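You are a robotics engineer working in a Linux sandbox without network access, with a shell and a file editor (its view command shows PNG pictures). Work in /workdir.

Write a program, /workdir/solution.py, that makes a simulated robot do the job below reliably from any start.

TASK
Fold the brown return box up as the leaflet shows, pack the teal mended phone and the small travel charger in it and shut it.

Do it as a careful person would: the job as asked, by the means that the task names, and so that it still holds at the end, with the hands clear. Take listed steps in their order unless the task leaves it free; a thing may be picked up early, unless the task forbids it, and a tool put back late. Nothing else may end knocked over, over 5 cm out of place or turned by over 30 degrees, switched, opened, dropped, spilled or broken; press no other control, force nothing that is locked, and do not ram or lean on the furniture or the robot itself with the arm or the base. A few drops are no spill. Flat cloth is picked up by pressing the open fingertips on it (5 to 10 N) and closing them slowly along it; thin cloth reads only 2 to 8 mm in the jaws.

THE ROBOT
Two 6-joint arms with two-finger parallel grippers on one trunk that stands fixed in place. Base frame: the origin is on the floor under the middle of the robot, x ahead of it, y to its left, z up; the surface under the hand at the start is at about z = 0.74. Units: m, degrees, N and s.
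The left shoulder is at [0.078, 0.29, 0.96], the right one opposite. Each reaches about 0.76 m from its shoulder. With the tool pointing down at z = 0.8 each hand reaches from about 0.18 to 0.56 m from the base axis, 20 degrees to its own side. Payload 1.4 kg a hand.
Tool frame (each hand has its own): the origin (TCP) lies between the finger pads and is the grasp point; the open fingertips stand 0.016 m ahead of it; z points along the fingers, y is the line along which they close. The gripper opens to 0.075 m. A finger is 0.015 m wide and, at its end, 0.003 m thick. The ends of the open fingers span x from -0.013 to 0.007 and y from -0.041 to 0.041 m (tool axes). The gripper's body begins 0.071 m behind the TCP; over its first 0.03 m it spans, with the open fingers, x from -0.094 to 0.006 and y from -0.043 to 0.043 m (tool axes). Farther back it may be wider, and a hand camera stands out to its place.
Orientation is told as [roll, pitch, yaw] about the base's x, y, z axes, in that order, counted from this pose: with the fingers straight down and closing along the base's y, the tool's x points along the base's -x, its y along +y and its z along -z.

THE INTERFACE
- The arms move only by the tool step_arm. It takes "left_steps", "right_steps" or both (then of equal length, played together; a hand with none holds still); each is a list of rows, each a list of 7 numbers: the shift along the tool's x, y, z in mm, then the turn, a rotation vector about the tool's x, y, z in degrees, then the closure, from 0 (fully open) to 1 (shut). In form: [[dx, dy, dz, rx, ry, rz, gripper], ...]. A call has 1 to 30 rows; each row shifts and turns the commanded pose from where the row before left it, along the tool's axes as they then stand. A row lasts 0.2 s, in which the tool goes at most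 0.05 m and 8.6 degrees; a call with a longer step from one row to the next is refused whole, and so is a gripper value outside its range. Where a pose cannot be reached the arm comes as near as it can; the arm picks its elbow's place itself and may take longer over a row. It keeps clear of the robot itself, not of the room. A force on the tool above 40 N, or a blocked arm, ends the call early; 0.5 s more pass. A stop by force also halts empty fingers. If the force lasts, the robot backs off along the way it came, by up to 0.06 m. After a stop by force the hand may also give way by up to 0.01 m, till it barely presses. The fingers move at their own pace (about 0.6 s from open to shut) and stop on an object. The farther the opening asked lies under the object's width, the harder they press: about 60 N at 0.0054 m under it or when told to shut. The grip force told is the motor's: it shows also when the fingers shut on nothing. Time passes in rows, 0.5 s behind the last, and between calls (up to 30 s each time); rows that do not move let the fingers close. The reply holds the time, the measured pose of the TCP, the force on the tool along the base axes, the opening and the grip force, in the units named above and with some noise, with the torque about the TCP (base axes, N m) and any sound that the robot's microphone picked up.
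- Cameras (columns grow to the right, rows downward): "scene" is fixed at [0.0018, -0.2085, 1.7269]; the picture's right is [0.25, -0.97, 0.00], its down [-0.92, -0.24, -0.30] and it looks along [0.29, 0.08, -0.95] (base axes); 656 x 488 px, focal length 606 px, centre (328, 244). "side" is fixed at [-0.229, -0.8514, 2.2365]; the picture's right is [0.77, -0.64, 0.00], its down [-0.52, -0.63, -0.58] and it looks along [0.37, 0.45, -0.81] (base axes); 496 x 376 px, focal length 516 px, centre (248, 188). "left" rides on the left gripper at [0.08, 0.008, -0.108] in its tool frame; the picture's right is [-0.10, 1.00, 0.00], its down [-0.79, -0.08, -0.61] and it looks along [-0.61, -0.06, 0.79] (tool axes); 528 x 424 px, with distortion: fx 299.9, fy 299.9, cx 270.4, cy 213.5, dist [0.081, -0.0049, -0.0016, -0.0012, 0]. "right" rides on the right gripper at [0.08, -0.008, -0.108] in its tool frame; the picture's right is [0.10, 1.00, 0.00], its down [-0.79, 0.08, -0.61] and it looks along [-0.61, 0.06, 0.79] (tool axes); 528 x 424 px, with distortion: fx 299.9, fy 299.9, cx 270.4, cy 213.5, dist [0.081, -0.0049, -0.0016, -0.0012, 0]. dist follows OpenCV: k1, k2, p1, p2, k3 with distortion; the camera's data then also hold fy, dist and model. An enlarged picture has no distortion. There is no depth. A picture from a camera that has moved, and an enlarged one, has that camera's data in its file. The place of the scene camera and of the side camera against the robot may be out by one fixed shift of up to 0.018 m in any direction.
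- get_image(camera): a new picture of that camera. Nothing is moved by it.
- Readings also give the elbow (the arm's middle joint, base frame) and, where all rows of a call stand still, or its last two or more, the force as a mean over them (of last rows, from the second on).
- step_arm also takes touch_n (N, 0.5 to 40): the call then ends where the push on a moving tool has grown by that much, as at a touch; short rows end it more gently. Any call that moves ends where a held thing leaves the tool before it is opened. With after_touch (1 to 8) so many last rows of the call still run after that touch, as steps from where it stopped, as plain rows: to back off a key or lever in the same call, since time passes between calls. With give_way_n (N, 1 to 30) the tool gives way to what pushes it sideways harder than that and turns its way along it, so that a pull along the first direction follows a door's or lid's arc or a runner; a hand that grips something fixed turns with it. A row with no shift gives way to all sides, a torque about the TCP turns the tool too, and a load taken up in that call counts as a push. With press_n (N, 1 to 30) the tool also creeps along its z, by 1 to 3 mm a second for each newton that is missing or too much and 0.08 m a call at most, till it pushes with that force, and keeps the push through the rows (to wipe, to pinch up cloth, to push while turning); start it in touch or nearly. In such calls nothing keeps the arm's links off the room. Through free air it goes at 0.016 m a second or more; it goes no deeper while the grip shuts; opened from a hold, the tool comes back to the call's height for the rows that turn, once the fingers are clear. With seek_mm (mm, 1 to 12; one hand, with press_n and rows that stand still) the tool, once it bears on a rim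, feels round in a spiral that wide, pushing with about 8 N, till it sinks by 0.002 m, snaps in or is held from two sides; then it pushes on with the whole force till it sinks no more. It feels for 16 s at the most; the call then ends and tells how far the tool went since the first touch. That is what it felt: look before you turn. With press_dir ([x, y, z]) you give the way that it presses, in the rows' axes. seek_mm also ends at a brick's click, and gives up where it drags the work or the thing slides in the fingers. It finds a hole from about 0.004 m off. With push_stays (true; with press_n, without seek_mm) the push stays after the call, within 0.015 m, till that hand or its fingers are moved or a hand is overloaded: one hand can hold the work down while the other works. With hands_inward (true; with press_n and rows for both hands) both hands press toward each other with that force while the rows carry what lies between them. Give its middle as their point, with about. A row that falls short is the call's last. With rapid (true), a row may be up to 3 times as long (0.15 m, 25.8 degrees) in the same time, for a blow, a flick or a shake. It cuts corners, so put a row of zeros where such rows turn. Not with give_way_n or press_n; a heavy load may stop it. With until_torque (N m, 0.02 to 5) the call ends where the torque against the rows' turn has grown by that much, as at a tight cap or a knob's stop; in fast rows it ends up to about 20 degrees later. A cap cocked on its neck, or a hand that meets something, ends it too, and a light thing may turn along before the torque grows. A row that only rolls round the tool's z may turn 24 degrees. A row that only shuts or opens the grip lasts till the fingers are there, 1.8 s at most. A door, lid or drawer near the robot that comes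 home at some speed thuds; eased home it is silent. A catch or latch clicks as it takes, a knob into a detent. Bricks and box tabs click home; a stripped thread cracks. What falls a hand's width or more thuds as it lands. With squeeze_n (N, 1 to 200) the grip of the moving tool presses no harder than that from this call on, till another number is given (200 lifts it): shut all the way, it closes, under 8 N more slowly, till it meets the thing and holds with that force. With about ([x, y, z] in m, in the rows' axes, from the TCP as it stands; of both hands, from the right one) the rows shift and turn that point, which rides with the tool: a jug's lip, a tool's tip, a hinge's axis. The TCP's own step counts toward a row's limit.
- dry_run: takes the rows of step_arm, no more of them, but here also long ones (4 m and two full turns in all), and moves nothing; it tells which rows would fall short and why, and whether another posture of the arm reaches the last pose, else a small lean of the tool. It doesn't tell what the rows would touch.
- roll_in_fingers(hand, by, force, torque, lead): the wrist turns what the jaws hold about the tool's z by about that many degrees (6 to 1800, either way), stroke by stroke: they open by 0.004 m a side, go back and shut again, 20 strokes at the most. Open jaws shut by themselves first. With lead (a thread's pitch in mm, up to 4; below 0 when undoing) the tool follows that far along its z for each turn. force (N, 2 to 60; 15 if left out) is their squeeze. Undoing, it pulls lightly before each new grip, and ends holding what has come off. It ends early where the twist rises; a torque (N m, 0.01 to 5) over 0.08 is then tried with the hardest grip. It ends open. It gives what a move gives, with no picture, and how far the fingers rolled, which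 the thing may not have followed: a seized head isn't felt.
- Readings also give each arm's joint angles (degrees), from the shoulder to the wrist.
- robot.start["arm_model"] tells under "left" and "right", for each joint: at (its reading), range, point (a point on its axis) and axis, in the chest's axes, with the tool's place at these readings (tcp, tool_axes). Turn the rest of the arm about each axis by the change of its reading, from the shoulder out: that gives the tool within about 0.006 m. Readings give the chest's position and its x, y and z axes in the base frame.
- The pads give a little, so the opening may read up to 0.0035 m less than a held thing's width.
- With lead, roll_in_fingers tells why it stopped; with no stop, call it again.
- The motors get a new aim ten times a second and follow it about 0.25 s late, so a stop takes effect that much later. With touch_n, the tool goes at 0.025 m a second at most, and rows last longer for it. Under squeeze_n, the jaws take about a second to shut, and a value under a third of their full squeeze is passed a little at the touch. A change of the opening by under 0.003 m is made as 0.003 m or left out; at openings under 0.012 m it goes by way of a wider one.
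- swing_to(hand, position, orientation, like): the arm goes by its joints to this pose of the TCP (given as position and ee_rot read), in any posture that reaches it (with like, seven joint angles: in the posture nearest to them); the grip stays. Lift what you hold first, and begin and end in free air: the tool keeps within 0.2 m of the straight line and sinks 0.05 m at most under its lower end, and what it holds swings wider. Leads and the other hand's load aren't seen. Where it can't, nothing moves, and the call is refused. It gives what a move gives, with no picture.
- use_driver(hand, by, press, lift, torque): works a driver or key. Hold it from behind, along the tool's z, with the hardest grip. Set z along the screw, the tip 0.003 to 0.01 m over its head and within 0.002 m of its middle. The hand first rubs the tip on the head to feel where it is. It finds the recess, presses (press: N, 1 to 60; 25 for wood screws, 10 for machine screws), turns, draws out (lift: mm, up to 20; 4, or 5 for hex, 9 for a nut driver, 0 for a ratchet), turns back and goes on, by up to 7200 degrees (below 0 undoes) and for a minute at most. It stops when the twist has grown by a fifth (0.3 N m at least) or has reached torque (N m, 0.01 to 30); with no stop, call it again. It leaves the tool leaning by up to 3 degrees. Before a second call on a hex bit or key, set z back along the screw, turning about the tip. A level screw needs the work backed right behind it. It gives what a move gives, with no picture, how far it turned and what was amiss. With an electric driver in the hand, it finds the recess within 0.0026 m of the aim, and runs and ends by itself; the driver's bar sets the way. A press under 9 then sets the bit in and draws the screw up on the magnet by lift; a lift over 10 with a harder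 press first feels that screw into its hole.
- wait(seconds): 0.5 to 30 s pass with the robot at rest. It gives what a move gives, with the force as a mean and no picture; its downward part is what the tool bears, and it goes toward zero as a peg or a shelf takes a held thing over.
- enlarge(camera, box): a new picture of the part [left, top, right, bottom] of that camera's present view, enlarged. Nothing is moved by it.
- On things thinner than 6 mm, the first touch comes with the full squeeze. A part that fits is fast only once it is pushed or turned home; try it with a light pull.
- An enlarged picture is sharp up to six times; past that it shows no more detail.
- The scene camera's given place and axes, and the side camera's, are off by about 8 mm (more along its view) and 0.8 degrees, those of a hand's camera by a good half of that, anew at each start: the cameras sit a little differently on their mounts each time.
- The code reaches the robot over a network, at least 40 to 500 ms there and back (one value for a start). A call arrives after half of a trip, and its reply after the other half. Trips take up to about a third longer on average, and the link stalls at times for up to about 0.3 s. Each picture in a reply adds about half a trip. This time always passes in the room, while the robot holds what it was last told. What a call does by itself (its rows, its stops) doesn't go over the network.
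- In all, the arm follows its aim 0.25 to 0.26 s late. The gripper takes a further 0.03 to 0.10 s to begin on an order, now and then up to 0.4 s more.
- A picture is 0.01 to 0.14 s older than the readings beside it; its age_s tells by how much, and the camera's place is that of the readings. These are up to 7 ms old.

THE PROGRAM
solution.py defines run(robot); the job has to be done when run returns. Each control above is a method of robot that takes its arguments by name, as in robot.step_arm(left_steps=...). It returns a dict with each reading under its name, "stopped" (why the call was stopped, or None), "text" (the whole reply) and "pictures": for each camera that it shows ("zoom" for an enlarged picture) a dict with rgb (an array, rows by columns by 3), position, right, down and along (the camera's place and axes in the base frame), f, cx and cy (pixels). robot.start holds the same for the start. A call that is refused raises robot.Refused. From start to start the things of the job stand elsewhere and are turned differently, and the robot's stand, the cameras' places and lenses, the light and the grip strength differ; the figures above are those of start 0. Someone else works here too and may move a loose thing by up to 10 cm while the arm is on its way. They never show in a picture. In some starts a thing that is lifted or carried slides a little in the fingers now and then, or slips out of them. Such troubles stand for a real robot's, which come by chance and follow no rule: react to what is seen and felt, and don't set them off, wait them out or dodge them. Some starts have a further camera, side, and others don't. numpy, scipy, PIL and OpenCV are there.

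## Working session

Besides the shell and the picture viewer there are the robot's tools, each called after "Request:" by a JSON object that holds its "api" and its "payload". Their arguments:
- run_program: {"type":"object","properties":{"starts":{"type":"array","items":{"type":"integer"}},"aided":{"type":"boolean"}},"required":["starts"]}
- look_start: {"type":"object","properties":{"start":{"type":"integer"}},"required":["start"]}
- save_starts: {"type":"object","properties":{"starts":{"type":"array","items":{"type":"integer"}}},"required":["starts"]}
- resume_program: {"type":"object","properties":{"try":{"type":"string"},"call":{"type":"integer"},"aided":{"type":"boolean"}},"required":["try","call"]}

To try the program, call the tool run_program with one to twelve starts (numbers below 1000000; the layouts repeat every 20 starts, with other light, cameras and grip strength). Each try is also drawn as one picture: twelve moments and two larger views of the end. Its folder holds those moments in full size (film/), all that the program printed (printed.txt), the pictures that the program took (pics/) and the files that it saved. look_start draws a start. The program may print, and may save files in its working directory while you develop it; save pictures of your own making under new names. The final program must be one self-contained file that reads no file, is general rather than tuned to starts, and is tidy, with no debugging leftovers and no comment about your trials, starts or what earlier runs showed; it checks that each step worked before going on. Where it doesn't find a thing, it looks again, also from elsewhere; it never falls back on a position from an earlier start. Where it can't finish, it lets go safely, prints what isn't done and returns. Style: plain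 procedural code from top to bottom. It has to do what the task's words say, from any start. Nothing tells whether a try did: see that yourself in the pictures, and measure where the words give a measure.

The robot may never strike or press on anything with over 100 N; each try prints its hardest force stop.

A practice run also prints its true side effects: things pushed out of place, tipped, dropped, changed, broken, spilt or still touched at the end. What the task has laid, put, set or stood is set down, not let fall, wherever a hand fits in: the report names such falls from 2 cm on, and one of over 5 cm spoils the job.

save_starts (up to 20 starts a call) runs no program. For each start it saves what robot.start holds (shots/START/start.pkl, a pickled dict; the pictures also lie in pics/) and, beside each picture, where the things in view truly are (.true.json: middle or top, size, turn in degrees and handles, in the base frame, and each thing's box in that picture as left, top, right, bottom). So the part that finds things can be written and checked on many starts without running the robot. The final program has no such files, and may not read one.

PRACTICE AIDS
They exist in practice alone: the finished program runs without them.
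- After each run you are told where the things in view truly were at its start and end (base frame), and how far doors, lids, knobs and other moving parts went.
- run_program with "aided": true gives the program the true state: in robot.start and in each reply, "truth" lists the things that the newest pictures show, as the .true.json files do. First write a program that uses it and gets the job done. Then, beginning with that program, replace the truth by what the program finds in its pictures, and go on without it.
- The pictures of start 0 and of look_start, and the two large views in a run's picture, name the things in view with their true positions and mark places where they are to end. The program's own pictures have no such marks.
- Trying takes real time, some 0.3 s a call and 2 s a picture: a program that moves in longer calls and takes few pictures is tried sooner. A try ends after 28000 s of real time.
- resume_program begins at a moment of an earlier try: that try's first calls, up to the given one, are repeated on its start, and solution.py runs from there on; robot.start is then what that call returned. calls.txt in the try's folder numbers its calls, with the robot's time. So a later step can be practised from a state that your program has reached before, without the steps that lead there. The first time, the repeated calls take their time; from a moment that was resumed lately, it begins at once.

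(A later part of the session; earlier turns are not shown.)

```bash
cd /workdir && ls && cat mk.sh && wc -l src/*.py && cat src/a_core.py
```

```text
__pycache__
mk.sh
pics
runs
shots
solution.py
src
start0
w
#!/bin/bash
cd /workdir/src; if [ $# = 0 ]; then set a_core.py b_see.py c_box.py d_move.py f_fold.py dev.py e_cal.py x.py; fi; cat "$@" > ../solution.py; python3 -m py_compile ../solution.py
  329 src/a_core.py
  352 src/b_see.py
   39 src/c_box.py
   89 src/d_move.py
   98 src/dev.py
   40 src/e_cal.py
  207 src/f_fold.py
    8 src/x.py
 1162 total
import cv2
import numpy as np
from scipy.optimize import least_squares
from scipy.spatial.transform import Rotation

HANDS = ("left", "right")
DEG = np.pi / 180
UP = np.array([0.0, 0.0, 1.0])
BOARD_Z = 0.746          # the top of the work board; the calibration ties both arms to this plane
CARD = 0.0028            # thickness of the card

S = {}                   # all that the program has learnt so far


class GiveUp(Exception):
    pass


# ---------------------------------------------------------------- poses

def rx(a):
    c, s = np.cos(a), np.sin(a)
    return np.array([[1, 0, 0], [0, c, -s], [0, s, c]])


def ry(a):
    c, s = np.cos(a), np.sin(a)
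    return np.array([[c, 0, s], [0, 1, 0], [-s, 0, c]])


def rz(a):
    c, s = np.cos(a), np.sin(a)
    return np.array([[c, -s, 0], [s, c, 0], [0, 0, 1]])


def rot(v):
    return cv2.Rodrigues(np.asarray(v, float))[0]


def rotvec(R):
    return Rotation.from_matrix(R).as_rotvec()


def frame(R=np.eye(3), p=(0, 0, 0)):
    T = np.eye(4)
    T[:3, :3] = R
    T[:3, 3] = p
    return T


def inv(T):
    return frame(T[:3, :3].T, -T[:3, :3].T @ T[:3, 3])


def nudge(x):
    return frame(rot(x[3:]), x[:3])


def carry(T, X):
    return np.asarray(X) @ T[:3, :3].T + T[:3, 3]


def shifted(T, d):
    return frame(T[:3, :3], T[:3, 3] + d)


def unit(v):
    return np.asarray(v, float) / np.linalg.norm(v)


def norm(v):
    return float(np.linalg.norm(v))


def wrap(a):
    return (a + np.pi) % (2 * np.pi) - np.pi


def yaw_of(T):
    return np.arctan2(T[1, 0], T[0, 0])


def between(A, B, t):
    return frame(A[:3, :3] @ rot(t * rotvec(A[:3, :3].T @ B[:3, :3])), A[:3, 3] + t * (B[:3, 3] - A[:3, 3]))


def tool(fingers, camera_side):
    """Tool axes with the fingers along one direction and the hand camera toward another."""
    z = unit(fingers)
    x = unit(np.asarray(camera_side, float) - z * (z @ camera_side))
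    return np.stack([x, np.cross(z, x), z], 1)


def toward(heading):
    return np.array([np.cos(heading * DEG), np.sin(heading * DEG), 0.0])


def leaning(heading, tilt, camera_heading):
    """Tool axes of a hand whose top leans toward one heading and whose camera stands toward another (degrees)."""
    return rot(np.cross(UP, toward(heading)) * tilt * DEG) @ tool(-UP, toward(camera_heading))


# ---------------------------------------------------------------- the arms

ARM_FOOT = {"left": np.array([0.06, 0.3, 0.96]), "right": np.array([0.06, -0.3, 0.96])}
SHOULDER, UPPER_ARM, FOREARM, FOREARM_BEND, WRIST = 0.02, 0.264, 0.2522, 13.76 * DEG, 0.074
TCP = np.array([0.044, 0, 0.1663])                       # from the wrist's middle, tool axes
TIP = frame(p=(0, 0, 0.016))                             # the fingertips, from the TCP
POINT_DOWN = np.diag([-1.0, 1.0, -1.0])
LOWEST = np.array([-120, -30, 22, -86, -84, -115]) * DEG
HIGHEST = np.array([120, 110, 165, 86, 84, 115]) * DEG
STIFFNESS = np.array([80, 80, 80, 10, 10, 10.0])         # N m / rad
FRICTION = np.array([0.35, 1.2, 0.85, 0.7, 0.7, 0.6]) * DEG   # how far a joint trails its aim
BACKLASH = np.array([0.18, 0.07, 0.05, 0.0, 0.07, 0.1]) * DEG


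def links(hand, q):
    """Shoulder, elbow, the wrist's two joints and the TCP's pose at the joint angles q."""
    A = rz(q[0])
    shoulder = ARM_FOOT[hand] + A[:, 0] * SHOULDER
    elbow = shoulder + A @ ry(q[1])[:, 2] * UPPER_ARM
    pitch = elbow + A @ ry(q[1] + q[2] - FOREARM_BEND)[:, 2] * FOREARM
    B = A @ ry(q[1] + q[2] + q[3])
    wrist = pitch + B[:, 2] * WRIST
    R = B @ rx(q[4]) @ rz(q[5])
    return shoulder, elbow, pitch, wrist, frame(R, wrist + R @ TCP)


def forward(hand, q):
    return links(hand, q)[4]


def inverse(hand, T):
    W = T[:3, 3] - T[:3, :3] @ TCP - ARM_FOOT[hand]
    turn = np.arctan2(W[1], W[0])
    W, R = rz(-turn) @ W, rz(-turn) @ T[:3, :3]
    pitch = np.arctan2(R[0, 2], R[2, 2]) % (2 * np.pi)
    M = ry(-pitch) @ R
    x, z = W[0] - SHOULDER - WRIST * np.sin(pitch), W[2] - WRIST * np.cos(pitch)
    bend = np.arccos(np.clip((x * x + z * z - UPPER_ARM ** 2 - FOREARM ** 2) / (2 * UPPER_ARM * FOREARM), -1, 1))
    lift = np.arctan2(x, z) - np.arctan2(FOREARM * np.sin(bend), UPPER_ARM + FOREARM * np.cos(bend))
    bend += FOREARM_BEND
    return np.array([turn, lift, bend, pitch - lift - bend, np.arctan2(-M[1, 2], M[2, 2]), np.arctan2(-M[0, 1], M[0, 0])])


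def foot_error(hand, fix):
    foot = frame(p=ARM_FOOT[hand])
    return foot @ nudge(fix[6:12]) @ inv(foot)


def true_tip(hand, q, side=0.0, fix=None):
    """Where the fingertips truly are at these motor angles; side tells where each joint sits in its play."""
    fix = S[hand]["fix"] if fix is None else fix
    return foot_error(hand, fix) @ forward(hand, q + fix[:6] - BACKLASH * side) @ TIP


def joints_for(hand, T):
    fix = S[hand]["fix"]
    return inverse(hand, inv(foot_error(hand, fix)) @ T @ inv(TIP)) - fix[:6]


def slack(hand, T):
    """How far, in degrees, the nearest joint stays from its end at this pose."""
    q = joints_for(hand, T)
    return min((q - LOWEST).min(), (HIGHEST - q).min()) / DEG


def play_side(hand):
    return np.tanh((S[hand]["aim"] - S[hand]["q"]) / (0.2 * DEG))


def tip(hand):
    return true_tip(hand, S[hand]["q"], play_side(hand))


def give(hand, q, force, point=None):
    """How far the soft joints give when the hand pushes with this force at this point (the fingertips if None)."""
    T = true_tip(hand, q)
    own = np.zeros(3) if point is None else carry(inv(T), point)
    return np.array([carry(true_tip(hand, q + e * 1e-5), own) - carry(T, own) for e in np.eye(6)]) @ force / 1e-5 / STIFFNESS


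def read_pose(reply, hand):
    R = Rotation.from_euler("xyz", reply[hand + "_ee_rot"], degrees=True).as_matrix() @ POINT_DOWN
    return frame(R, reply[hand + "_position"])


def note(reply):
    S["reply"] = reply
    for hand in HANDS:
        S[hand]["q"] = inverse(hand, read_pose(reply, hand))
        S[hand]["width"] = reply[hand + "_width"]
        if any(key.startswith(hand + " hand out of reach") for key in reply):
            S[hand]["astray"] = True


def swing(hand, T):
    """A free move to an absolute pose, after which the arm's aim is known exactly."""
    q = joints_for(hand, T)
    pose = forward(hand, q)
    angles = Rotation.from_matrix(pose[:3, :3] @ POINT_DOWN).as_euler("xyz", degrees=True)
    note(S["robot"].swing_to(hand=hand, position=pose[:3, 3].tolist(), orientation=angles.tolist()))
    S[hand].update(aim=q, goal=T, astray=False, load=np.zeros(6))


def send(aims, grips=None, **options):
    """Play lists of joint aims, one row each, or more where a row would be too long."""
    count = max(len(a) for a in aims.values())
    rows = {hand: [] for hand in aims}
    for i in range(count):
        ends = {hand: a[min(i, len(a) - 1)] for hand, a in aims.items()}
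        steps = [inv(forward(hand, S[hand]["aim"])) @ forward(hand, q) for hand, q in ends.items()]
        parts = int(max(max(norm(D[:3, 3]) / 0.045, norm(rotvec(D[:3, :3])) / (7.8 * DEG)) for D in steps)) + 1
        for hand, q in ends.items():
            if grips and hand in grips:
                S[hand]["grip"] = grips[hand][min(i, len(grips[hand]) - 1)]
            poses = [forward(hand, a) for a in np.linspace(S[hand]["aim"], q, parts + 1)]
            for A, B in zip(poses, poses[1:]):
                D = inv(A) @ B
                rows[hand].append([*(D[:3, 3] * 1000).tolist(), *(rotvec(D[:3, :3]) / DEG).tolist(), float(S[hand]["grip"])])
            S[hand]["aim"] = q
    for i in range(0, len(next(iter(rows.values()))), 30):
        reply = S["robot"].step_arm(**{hand + "_steps": r[i:i + 30] for hand, r in rows.items()}, **options)
        note(reply)
        if reply["stopped"] or any(S[hand]["astray"] for hand in aims):
            raise GiveUp(str((reply["stopped"], {k: v for k, v in reply.items() if "out of reach" in k})))


def aims_along(hand, poses, pushes=None):
    """Joint aims that lead the soft, rubbing joints through these poses; pushes lists (force, point) pairs for each."""
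    arm = S[hand]
    side = np.clip((arm["aim"] - arm["q"] - arm["load"]) / FRICTION, -1, 1)
    last, aims = arm["q"], []
    for i, T in enumerate(poses):
        q = joints_for(hand, T)
        arm["load"] = sum((give(hand, q, *p) for p in (pushes[i] if pushes else ())), np.zeros(6))
        side = np.clip(side + (q - last) / (0.12 * DEG), -1, 1)
        aims.append(np.clip(q + (FRICTION + BACKLASH) * side + arm["load"], LOWEST - DEG, HIGHEST + DEG))
        last = q
    arm["goal"] = poses[-1]
    return aims


def line(A, B, pace=0.02):
    turn = norm(rotvec(A[:3, :3].T @ B[:3, :3]))
    n = int(max(norm(B[:3, 3] - A[:3, 3]) / pace, turn / (7 * DEG))) + 1
    return [between(A, B, (i + 1) / n) for i in range(n)]


def route(hand, stations, pace=0.02):
    poses, last = [], tip(hand)
    for T in stations:
        poses += line(last, T, pace)
        last = T
    return poses


def follow(hand, poses, pushes=None, grip=None, rest=0, **options):
    aims = aims_along(hand, poses, pushes)
    send({hand: aims + aims[-1:] * rest}, None if grip is None else {hand: np.atleast_1d(grip)}, **options)


def track(hand, poses, pushes, piece=3, most=7.0):
    """Follow a path against a load: after every few rows, what the joints lag behind is added to their aims."""
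    arm = S[hand]
    aims, extra = aims_along(hand, poses, pushes), np.zeros(6)
    limit = np.abs([give(hand, arm["q"], most * e) for e in np.eye(3)]).max(0)
    for i in range(0, len(poses), piece):
        part = aims[i:i + piece]
        send({hand: [a + extra for a in part]})
        lag = joints_for(hand, poses[i + len(part) - 1]) + BACKLASH * play_side(hand) - arm["q"]
        extra = np.clip(extra + 0.7 * lag, -limit, limit)
        if S.get("trace"): trace(hand, poses[i + len(part) - 1])
    arm["load"] = arm["load"] + extra


def ease_off(hand, poses):
    """Follow these poses while the push that the hand has built up fades away."""
    load = S[hand]["load"]
    aims = aims_along(hand, poses)
    send({hand: [a + load * share for a, share in zip(aims, np.linspace(1, 0, len(aims) + 1)[1:])]})


def settle(hand, T=None, within=0.0012, tries=3):
    """Correct the aim until the fingertips rest at T."""
    arm = S[hand]
    T = arm["goal"] = arm["goal"] if T is None else T
    for _ in range(tries):
        if norm(tip(hand)[:3, 3] - T[:3, 3]) < within:
            return True
        if norm(tip(hand)[:3, 3] - T[:3, 3]) > 0.014:
            raise GiveUp(f"something is in the way of the {hand} hand")
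        error = joints_for(hand, T) + BACKLASH * play_side(hand) - arm["q"]
        lead = (arm["aim"] - arm["q"] - arm["load"]) * np.sign(error)
        lead = np.sign(error) * np.maximum(lead, 0.75 * FRICTION)
        off = np.abs(error) > np.array([0.06, 0.07, 0.08, 0.15, 0.15, 0.5]) * DEG
        rest = 0.5 * (arm["aim"] - arm["q"] - arm["load"])
        send({hand: [arm["q"] + arm["load"] + np.where(off, lead + error, rest)]})
    return norm(tip(hand)[:3, 3] - T[:3, 3]) < within


def go(hand, *stations, pace=0.03, grip=None, within=None):
    follow(hand, route(hand, stations, pace), grip=grip, rest=3 if within else 0)
    if within:
        settle(hand, within=within)


def push(hand, force, rows=3):
    """Push with the fingertips from where they are."""
    arm = S[hand]
    load = give(hand, arm["q"], force)
    aim = arm["q"] + load + FRICTION * np.clip(load / (0.5 * DEG), -1, 1)
    arm["load"] = load
    send({hand: list(np.linspace(arm["aim"], aim, rows + 1)[1:])})


def set_grip(hand, closure, rows=3, **options):
    send({hand: [S[hand]["aim"]] * rows}, {hand: [closure]}, **options)


def begin(robot):
    S.clear()
    S["robot"] = robot
    for hand in HANDS:
        S[hand] = dict(fix=FIX_GUESS.copy(), grip=0.0, astray=False, load=np.zeros(6), views=[], apexes=[])
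    note(robot.start)
    for hand in HANDS:
        S[hand]["aim"] = S[hand]["q"]
        S[hand]["mount"] = inv(read_pose(robot.start, hand) @ TIP) @ camera_frame(robot.start["pictures"][hand])
```

```bash
cd /workdir && cat src/c_box.py src/d_move.py
```

```text
# ---------------------------------------------------------------- the folding box

# Each panel's parent, the middle of its crease (mm) and the way in which it lies from there.
CREASES = {"front": ("base", (0, -61.6), (0, -1)), "top": ("front", (0, -100.7), (0, -1)), "inner": ("top", (0, -107.7), (0, -1)),
           "back": ("base", (0, 61.6), (0, 1)), "lid": ("back", (0, 100.5), (0, 1)), "flap": ("lid", (0, 213.6), (0, 1))}
SIDES = {"left": -1, "right": 1}
for side, s in SIDES.items():
    CREASES[side + " side"] = ("base", (s * 81.5, 0), (s, 0))
    CREASES[side + " front ear"] = (side + " side", (s * 101.9, -58.1), (0, -1))
    CREASES[side + " back ear"] = (side + " side", (s * 101.9, 58.1), (0, 1))
    CREASES[side + " wing"] = ("lid", (s * 77, 160), (s, 0))


def flat_crease(name):
    _, middle, way = CREASES[name]
    return frame(rz(np.arctan2(way[1], way[0])), (middle[0] / 1000, middle[1] / 1000, 0))


def placed(name, box=None, angles=None):
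    """The move that takes a panel from the flat blank's axes to where it is in the room."""
    box, angles = S["box"] if box is None else box, S["angles"] if angles is None else angles
    if name == "base":
        return box
    return crease(name, box, angles) @ frame(ry(-angles[name] * DEG)) @ inv(flat_crease(name))


def crease(name, box=None, angles=None):
    """A crease's frame: x where its panel would lie unfolded, y along it, z toward the inside of the box."""
    return placed(CREASES[name][0], box, angles) @ flat_crease(name)


def spot(u, v, z=0.0):
    return carry(S["box"], np.array([u, v, z]) / 1000)


def heading(v):
    return np.arctan2(v[1], v[0]) / DEG


# ---------------------------------------------------------------- ways of touching

def finger_corners(depth):
    """Corners of the shut fingers, from their end back to this depth (m)."""
    return np.vstack([corners((-6 - 0.9 * d, 6), (-2.3 - 0.18 * d, 2.3 + 0.18 * d), (-d,)) for d in (0, depth * 1000)])


def touching(R, point, way, depth=0.0):
    """The pose in which the shut fingers, coming along this way, just reach the plane through the point."""
    return frame(R, point - way * ((finger_corners(depth) @ R.T @ way).max() - 0.0007))


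def drawn_back(T, distance):
    return T @ frame(p=(0, 0, -distance))


def least_slack(hand, poses):
    return min(slack(hand, T) for T in poses)


def best_of(hand, plans, enough=6):
    """The first of these lists of poses that keeps the joints well off their ends, else the one that comes nearest."""
    plans = list(plans)
    slacks = [min(least_slack(hand, poses), enough) for poses in plans]
    if max(slacks) < -1:
        raise GiveUp(f"the {hand} hand cannot reach its work")
    return plans[int(np.argmax(slacks))]


def travel(hand, *stations, grip=None):
    """Go through free air; the wrist turns joint by joint, so that it stays within its range."""
    poses, last = [], tip(hand)
    for T in stations:
        a, b = joints_for(hand, last), joints_for(hand, T)
        n = int(max(np.abs(b - a).max() / (7 * DEG), norm(T[:3, 3] - last[:3, 3]) / 0.035)) + 1
        for t in np.arange(1, n + 1) / n:
            P = true_tip(hand, a + t * (b - a))
            poses.append(shifted(P, UP * max(0, last[2, 3] + t * (T[2, 3] - last[2, 3]) - P[2, 3])))
        last = T
    follow(hand, poses, grip=grip)


def above(T, height):
    return shifted(T, UP * max(0, BOARD_Z + height - T[2, 3]))


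def come_to(hand, T, grip, height=0.09, within=0.0015):
    """Rise, cross over and come down on T."""
    go(hand, above(tip(hand), height))
    travel(hand, above(T, height), grip=grip)
    go(hand, T, pace=0.02, within=within)


def withdraw(hand, grip=None):
    go(hand, above(tip(hand), 0.12))
    travel(hand, park(hand), grip=grip)


def pin(hand, point, leans, force=18):
    """Hold the card down at this point with the shut fingers."""
    poses = best_of(hand, ([shifted(touching(R, point, -UP), UP * z) for z in (0.008, 0, 0.07)] for R in leans))
    come_to(hand, poses[0], 1.0, 0.07, 0.002)
    forces = np.r_[0, 0, 0, np.linspace(2, force, 6)]
    way = [between(poses[0], poses[1], min(1, (i + 1) / 3)) for i in range(len(forces))]
    follow(hand, way, [[(-UP * f, None)] for f in forces], rest=2)


def unpin(hand):
    T = tip(hand)
    ease_off(hand, [shifted(T, UP * z) for z in (0.001, 0.001, 0.002, 0.003)])
    go(hand, shifted(T, UP * 0.02), pace=0.01)


def arc(H, R, angles, radii, along=0.0, depth=0.0):
    """Poses of the shut fingers against a panel's outer face as it turns about the crease H, and the face's normals."""
    poses, normals = [], []
    for angle, radius in zip(angles, np.broadcast_to(radii, len(angles))):
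        P = H @ frame(ry(-angle * DEG))
        poses.append(touching(R, carry(P, (radius, along, -CARD / 2)), P[:3, 2], depth))
        normals.append(P[:3, 2])
    return poses, normals


def leans_of(hand, way, tilts):
    """Tool axes that lean toward this heading with the fingers closing that way, or turned a little from it."""
    return [leaning(way + off, tilt, way + off + (90 if hand == "left" else -90))
            for tilt in tilts for off in (0, -15, 15, -28)]
```

```bash
cd /workdir && cat src/f_fold.py src/dev.py src/e_cal.py src/x.py
```

```text
# ---------------------------------------------------------------- the steps of the leaflet

def slide_path(start, end, about):
    """Box poses from one to the other, turning about a point of the box."""
    turn = wrap(yaw_of(end) - yaw_of(start))
    a, b = carry(start, about), carry(end, about)
    n = int(max(abs(turn) / (4 * DEG), norm(b - a) / 0.008)) + 1
    return [frame(rz(yaw_of(start) + t * turn), a + t * (b - a)) @ frame(p=-np.asarray(about)) for t in np.linspace(0, 1, n + 1)]


def side_at_edge():
    return "left" if S["box"][1, 0] < 0 else "right"


def first_station():
    """Where the flat blank lies along the board's left edge with one side jutting over it."""
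    lid_away = (S["edge"][:3, 0] @ S["box"][:3, 1]) > 0
    return station(-90, 0.37, 0.094) if lid_away else station(90, 0.4, 0.094)


def drag_by_slot(goal):
    """Put one fingertip into a slot and draw the flat blank along by it."""
    width, play = 0.05, 8.5 * DEG
    inward = -np.sign(goal[:3, 0] @ S["edge"][:3, 1])
    before = goal @ frame(p=(-inward * 0.03, 0, 0))
    way = slide_path(S["box"], before, (0, 0.04, 0))
    share = np.r_[np.linspace(0, 1, len(way)), np.ones(6)]
    way += [between(before, goal, t) for t in np.linspace(0, 1, 7)[1:]]

    def plan(slot, camera, roll):
        R = tool((0, np.sin(roll), -np.cos(roll)), (camera, 0, 0))
        hold = frame(R, np.sign(roll) * np.array([0, np.cos(roll), np.sin(roll)]) * (width / 2 + 0.0012))
        seek = [(-0.049, 0.006)] + [(-0.049, z) for z in (0.003, 0.0005, -0.001)] + [(v, -0.002) for v in np.arange(-0.0505, -0.061, -0.0015)]
        seek += [(-0.058, -0.0035), (-0.0556, -0.004)]
        return [S["box"] @ frame(p=(slot, v, z)) @ hold for v, z in seek] + [
            B @ frame(rz(-inward * play * t), (slot + inward * 0.0123 * t, -0.0556, -0.004)) @ hold for B, t in zip(way, share)]

    poses = best_of("left", (plan(inward * s * 0.045, camera, roll * DEG) for roll in (8, -8, 15, -15, 22, -22) for s in (1, -1) for camera in (1, -1)))
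    come_to("left", poses[0], closure(width), within=0.001)
    follow("left", poses[1:], rest=2)
    go("left", above(tip("left"), 0.03), pace=0.008)
    withdraw("left")


def fold_up(hand, name, R, along=0.0):
    """From under its edge, turn a side up and well past upright, since it springs back."""
    angles = np.r_[np.arange(10, 147, 4), 146]
    H = crease(name)
    poses, normals = arc(H, R, angles, 0.0305, along)
    pushes = [[(n * 5 - H[:3, 0] * np.interp(a, (20, 50), (1.5, 0)), None)] for a, n in zip(angles, normals)]
    track(hand, poses, pushes)
    peek(name + " peak", hand)
    ease_off(hand, poses[-5:15:-1])
    go(hand, drawn_back(tip(hand), 0.05), pace=0.008)
    peek("done", hand)


def raise_first_side():
    name = side_at_edge() + " side"
    H = crease(name)
    out = heading(H[:3, 0])
    pin("right", carry(H, (-0.07, 0, CARD / 2)), leans_of("right", out + 180, (40, 48, 55)))
    R = leaning(out, 50, out + 90)
    table = [touching(R, carry(H, (r, 0, -CARD / 2 - 0.006)), -UP) for r in (0.054, 0.048, 0.042, 0.037, 0.033, 0.031)]
    come_to("left", shifted(table[0], UP * 0.004), 1.0)
    follow("left", [shifted(table[0], UP * 0.001)] + table, [[(-UP * 0.5 - H[:3, 0] * f, None)] for f in (0, 0, 0.5, 1, 1, 2, 2)], rest=1)
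    peek("under", "left")
    fold_up("left", name, R)
    unpin("right")
    for hand in HANDS:
        withdraw(hand)


def side_holds(name, along):
    """Ways for the left hand to hold a standing side by its faces, in the box's axes."""
    point = carry(placed(name, np.eye(4)), (np.sign(CREASES[name][2][0]) * 0.1035, along, 0))
    for lean in (max(S["angles"][name], 72), 84):
        for camera in (1, -1):
            yield frame(tool(-(flat_crease(name) @ frame(ry(-lean * DEG)))[:3, 0], (0, camera, 0)), point)


def slide_box(goal, holds, width=0.03):
    """Take the box by a standing wall and slide it toward the goal, as far as one hold allows."""
    way = slide_path(S["box"], goal, (0, 0, 0))
    best = (0, None)
    for hold in holds:
        slacks = np.minimum.accumulate([slack("left", T) for T in [drawn_back(way[0] @ hold, 0.04)] + [B @ hold for B in way]])
        count = (slacks[1:] > 3).sum()
        if count > best[0]:
            best = (count, hold)
    if best[0] < 2:
        raise GiveUp("the left hand cannot take hold of the box")
    poses = [B @ best[1] for B in way[:best[0]]]
    come_to("left", drawn_back(poses[0], 0.035), closure(width))
    go("left", poses[0], pace=0.012, within=0.0015)
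    set_grip("left", 1.0, rows=5, squeeze_n=25)
    follow("left", poses[1:], rest=2)
    set_grip("left", closure(width - 0.005), rows=3, squeeze_n=200)
    go("left", drawn_back(tip("left"), 0.04), pace=0.012)
    withdraw("left")


def bring_box(goal, within=0.008, turn=4):
    for _ in range(5):
        off = inv(goal) @ S["box"]
        if norm(off[:2, 3]) < within and abs(yaw_of(off)) < turn * DEG:
            return
        slide_box(goal, [hold for side in SIDES if S["angles"][side + " side"] > 45 for hold in side_holds(side + " side", 0.0)])
        observe("slid")


def station(yaw, x, inside):
    """A pose of the box by the board's left edge: its turn from the edge, its x, and how far in its middle lies."""
    return shifted(S["edge"] @ frame(rz(yaw * DEG), (x - 0.4, -inside, 0)), UP * CARD / 2)


def tip_up(point, R):
    """Press what juts over the board's edge down to the table, so that the blank's other end rises."""
    T = touching(R, point, -UP)
    come_to("left", shifted(T, UP * 0.005), 1.0)
    follow("left", [shifted(T, -UP * z) for z in (-0.002, 0, 0.002, 0.004, 0.006, 0.007)], [[(-UP * f, None)] for f in (0, 0, 1, 2, 3, 4)], rest=2)


def slip_under(name, R, radius):
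    """With the panel's edge held up, bring the right hand's fingertips under it and set them on the board."""
    H = crease(name)
    way = [touching(R, carry(H, (r, 0, -CARD / 2 + z)), -UP) for r, z in ((radius + 0.03, 0.004), (radius, 0.003), (radius, -0.001))]
    come_to("right", way[0], 1.0)
    go("right", way[1], pace=0.006)
    follow("right", [way[2]] * 2, [[(-UP * f, None)] for f in (2, 4)], rest=1)


def raise_second_side():
    first = side_at_edge() + " side"
    name = "left side" if first == "right side" else "right side"
    H = crease(name)
    out = heading(H[:3, 0])
    tip_up(carry(crease(first), (-0.009, 0, CARD / 2)), leaning(out + 180, 5, out - 90))
    peek("tipped", "left")
    R = leaning(out, 50, out - 90)
    slip_under(name, R, 0.031)
    peek("under", "right")
    unpin("left")
    pin("left", carry(H, (-0.075, 0, CARD / 2)), leans_of("left", out + 180, (25, 35)))
    peek("pinned", "left", "right")
    fold_up("right", name, R)
    unpin("left")
    for hand in HANDS:
        withdraw(hand)


def fold_ear(side, end):
    """Sweep an ear round into the box, well past its place."""
    name = f"{side} {end} ear"
    angles = np.r_[np.arange(-16, 159, 6), 158, 158, 158]
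    out, back = crease(side + " side")[:3, 0], S["box"][:3, 1]

    def plan(lean, turn):
        R = rot(np.cross(UP, out) * lean * DEG) @ leaning(heading(back), 20, heading(back) + turn)
        poses, normals = [], []
        for angle in angles:
            H = crease(name, angles={**S["angles"], side + " side": np.interp(angle, (0, 40), (S["angles"][side + " side"], 82))})
            sense = np.sign(H[2, 1])
            pose, normal = arc(H, R, [angle], 0.032, sense * 0.001, 0.015)
            poses, normals = poses + pose, normals + normal
        S["normals"] = normals
        return poses

    poses = best_of("left", (plan(lean, turn) for lean in (10, 0, -8) for turn in (0, 20)))
    come_to("left", poses[0], 1.0, 0.075)
    pushes = [[(n * np.interp(a, (-5, 15), (0, 1.5)), None)] for a, n in zip(angles, S["normals"])]
    track("left", poses, pushes, most=3)
    peek(name + " peak", "left")
    ease_off("left", poses[-4:14:-1])
    go("left", above(tip("left"), 0.06), pace=0.01)


def fold_ears():
    out = heading(-S["box"][:3, 1])
    for end, v in (("back", -30), ("front", -125)):
        pin("right", spot(0, v, 1.4), leans_of("right", out, (48, 55)), 20)
        for side in SIDES:
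            fold_ear(side, end)
            peek("done", "left")
        unpin("right")
    for hand in HANDS:
        withdraw(hand)


def roll_front():
    H = crease("front")
    out = heading(H[:3, 0])
    tip_up(spot(0, 100, 1.4), leaning(out + 180, 5, out - 90))
    peek("tipped", "left")
    R = leaning(out, 50, out - 90)
    slip_under("front", R, 0.076)
    unpin("left")
    pin("left", spot(0, 12, 1.4), leans_of("left", out + 180, (42,)))
    peek("pinned", "left", "right")
    ckpt("fpin")
    poses, normals = arc(H, R, np.arange(6, 91, 3), 0.075)
    pushes = [[(n * 3, None)] for n in normals]
    more, normals = arc(crease("top", angles={**S["angles"], "front": 90}), R, np.arange(4, 101, 4), 0.035)
    track("right", poses + more, pushes + [[(n * 5.5, None)] for n in normals])
    ckpt("rolled")


# ---------------------------------------------------------------- development only
import pickle, time, os
np.set_printoptions(suppress=True, precision=1, linewidth=200)


class Counted:
    def __init__(self, robot, n=0):
        self.robot, self.n, self.start, self.Refused, self.last = robot, n, robot.start, robot.Refused, robot.start

    def __getattr__(self, name):
        def call(**kw):
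            self.n += 1
            self.last = getattr(self.robot, name)(**kw)
            return self.last
        return call


def ckpt(name):
    pickle.dump(({k: v for k, v in S.items() if k != "robot"}, S["robot"].n), open(f"ck_{name}.pkl", "wb"))
    print(f"== ckpt {name} call {S['robot'].n} t={S['reply']['time_s']}")


def restore(robot, path):
    state, n = pickle.load(open(path, "rb"))
    S.clear(); S.update(state); S["robot"] = Counted(robot, n)


def truth():
    return {t["name"].replace("brown return box", "").strip() or "box": t for t in S["robot"].last.get("truth", [])}


def tell(label="", *hands):
    t = truth()
    s = label
    for k, v in t.items():
        if "now" in v and "peak" not in label and "angles" in S: S["angles"][short(k)] = v["now"]
    for h in hands:
        s += f" {h[0]}tip {carry(inv(S['box']), tip(h)[:3, 3]) * 1000} w {S[h]['width'] * 1000:.1f} F {np.array(S['reply'][h + '_wrist_force'])}"
    if "box" in t: s += f" box {t['box']['centre']} {t['box']['yaw']} tilt {t['box']['tilt']}"
    s += " | " + ", ".join(f"{short(k).replace('left ', 'L').replace('right ', 'R')} {v['now']:.0f}" for k, v in t.items() if "now" in v and abs(v["now"]) > 0.9)
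    snd = {k: v for k, v in S["reply"].items() if "sound" in k or "hear" in k}
    print(s, snd or "")


def keep(name, picture):
    pickle.dump((picture, truth(), {k: S[k] for k in ("box", "angles", "gauge") if k in S}), open(f"p_{name}.pkl", "wb"))
    cv2.imwrite(f"p_{name}.png", picture["rgb"][..., ::-1])


def snap(name, r=0.15, c=None):
    c = S["box"][:3, 3] if c is None else c
    keep(name, look_closely(c + corners((-r * 700, r * 700), (-r * 700, r * 700), (0, 40))))


def short(k):
    return {"front wall": "front", "wall top": "top", "inner wall": "inner", "back wall": "back", "lid flap": "flap"}.get(k, k.replace("lid wing", "wing"))


def cheat(name=None):
    """Follow the box by the truth (aided runs only)."""
    p = look_closely(spot(0, 30) + corners((-190, 190), (-190, 190), (0, 40)))
    t = truth()
    if "box" in t:
        T = lying(*t["box"]["centre"][:2], t["box"]["yaw"] * DEG)
        if "gauge" not in S: S["gauge"] = S["box"] @ inv(T)
        S["box"] = S["gauge"] @ T
    for k, v in t.items():
        if "now" in v: S["angles"][short(k)] = v["now"]
    if name:
        keep(name, p); tell(name)


def peek(label, *hands):
    p = look(hands[0])
    t = truth()
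    keep(f"{S['robot'].n}_" + label.replace(" ", "_"), p)
    tell(label, *hands)


def closure(width):
    return float(np.clip(1 - width / 0.075, 0, 1))


observe = cheat


def inbox_(p):
    return carry(inv(S["box"]), p) * 1000


def trace(hand, T):
    p = look(S["trace"] if S["trace"] in HANDS else hand)
    keep(f"{S['robot'].n}_tr", p)
    t = truth()
    print("  ", inbox_(tip(hand)[:3, 3]), inbox_(tip(hand)[:3, 3]) - inbox_(T[:3, 3]), "F", inbox_(np.array(S["reply"][hand + "_wrist_force"]) / 1000 + S["box"][:3, 3]),
          ", ".join(f"{short(k).replace('left ', 'L').replace('right ', 'R')} {v['now']:.0f}" for k, v in t.items() if "now" in v and abs(v["now"]) > 2.9 and any(w in k for w in S.get("watch", [""]))))


def survey(hand, plan):
    middle = carry(S["box"], (0, 0.02, 0))
    heading = np.arctan2(*(middle - ARM_FOOT[hand])[1::-1])
    for i, (pitch, roll, turn, distance) in enumerate(plan):
        for extra in range(0, 40, 5):
            R = rz(heading) @ ry(-(pitch + extra) * DEG) @ rx(roll * DEG) @ POINT_DOWN @ rz(turn * DEG)
            T = viewpoint(hand, middle, R, distance)
            if slack(hand, T) > 3: break
        else:
            continue
        a = S[hand]["aim"]; b = joints_for(hand, T)
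        n = int(np.abs(b - a).max() / (6 * DEG)) + 1
        send({hand: list(np.linspace(a, b, n + 1)[1:]) + [b] * 2})
        p = look(hand)
        ok = use_view(p)
        if not ok: print(hand, i, extra, "no fit")
        if i == 0: calibrate()


def startup(robot):
    begin(Counted(robot))
    for hand in HANDS:
        swing(hand, park(hand))
    S["scene"] = look("scene")
    score, S["box"] = search_blank(S["scene"])
    print("blank", score, S["box"][:3, 3] * 1000, yaw_of(S["box"]) / DEG)
    S.update(spells=[S["box"]], scene_views=[], errors=np.zeros(42))
    print(use_view(look_closely(carry(S["box"], np.c_[OUTLINE * 1.1, 0 * OUTLINE[:, 0]]))))
    calibrate()
    plan = [(5, 0, 0, .36), (0, 0, 60, .3), (25, 25, 50, .26), (30, 0, 0, .2), (25, -25, -50, .26), (0, 0, -60, .28), (0, 0, 0, .22)]
    for hand in HANDS:
        survey(hand, plan)
        go(hand, shifted(tip(hand), UP * .08), park(hand))
    t = time.process_time()
    r = calibrate()
    S["calibrated"] = True
    print("cal", time.process_time() - t, np.sqrt((r ** 2).mean()), np.abs(r).max(), [len(S[h]["apexes"]) for h in HANDS], S["box"][:3, 3] * 1000, yaw_of(S["box"]) / DEG)
    ckpt("cal")


def run(robot):
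    restore(robot, "/workdir/runs/029_start6/ck_ears.pkl")
    S["trace"] = "left"
    S["watch"] = ["front", "top", "inner", "side"]
    roll_front()
    snap("rolled", .12)
```

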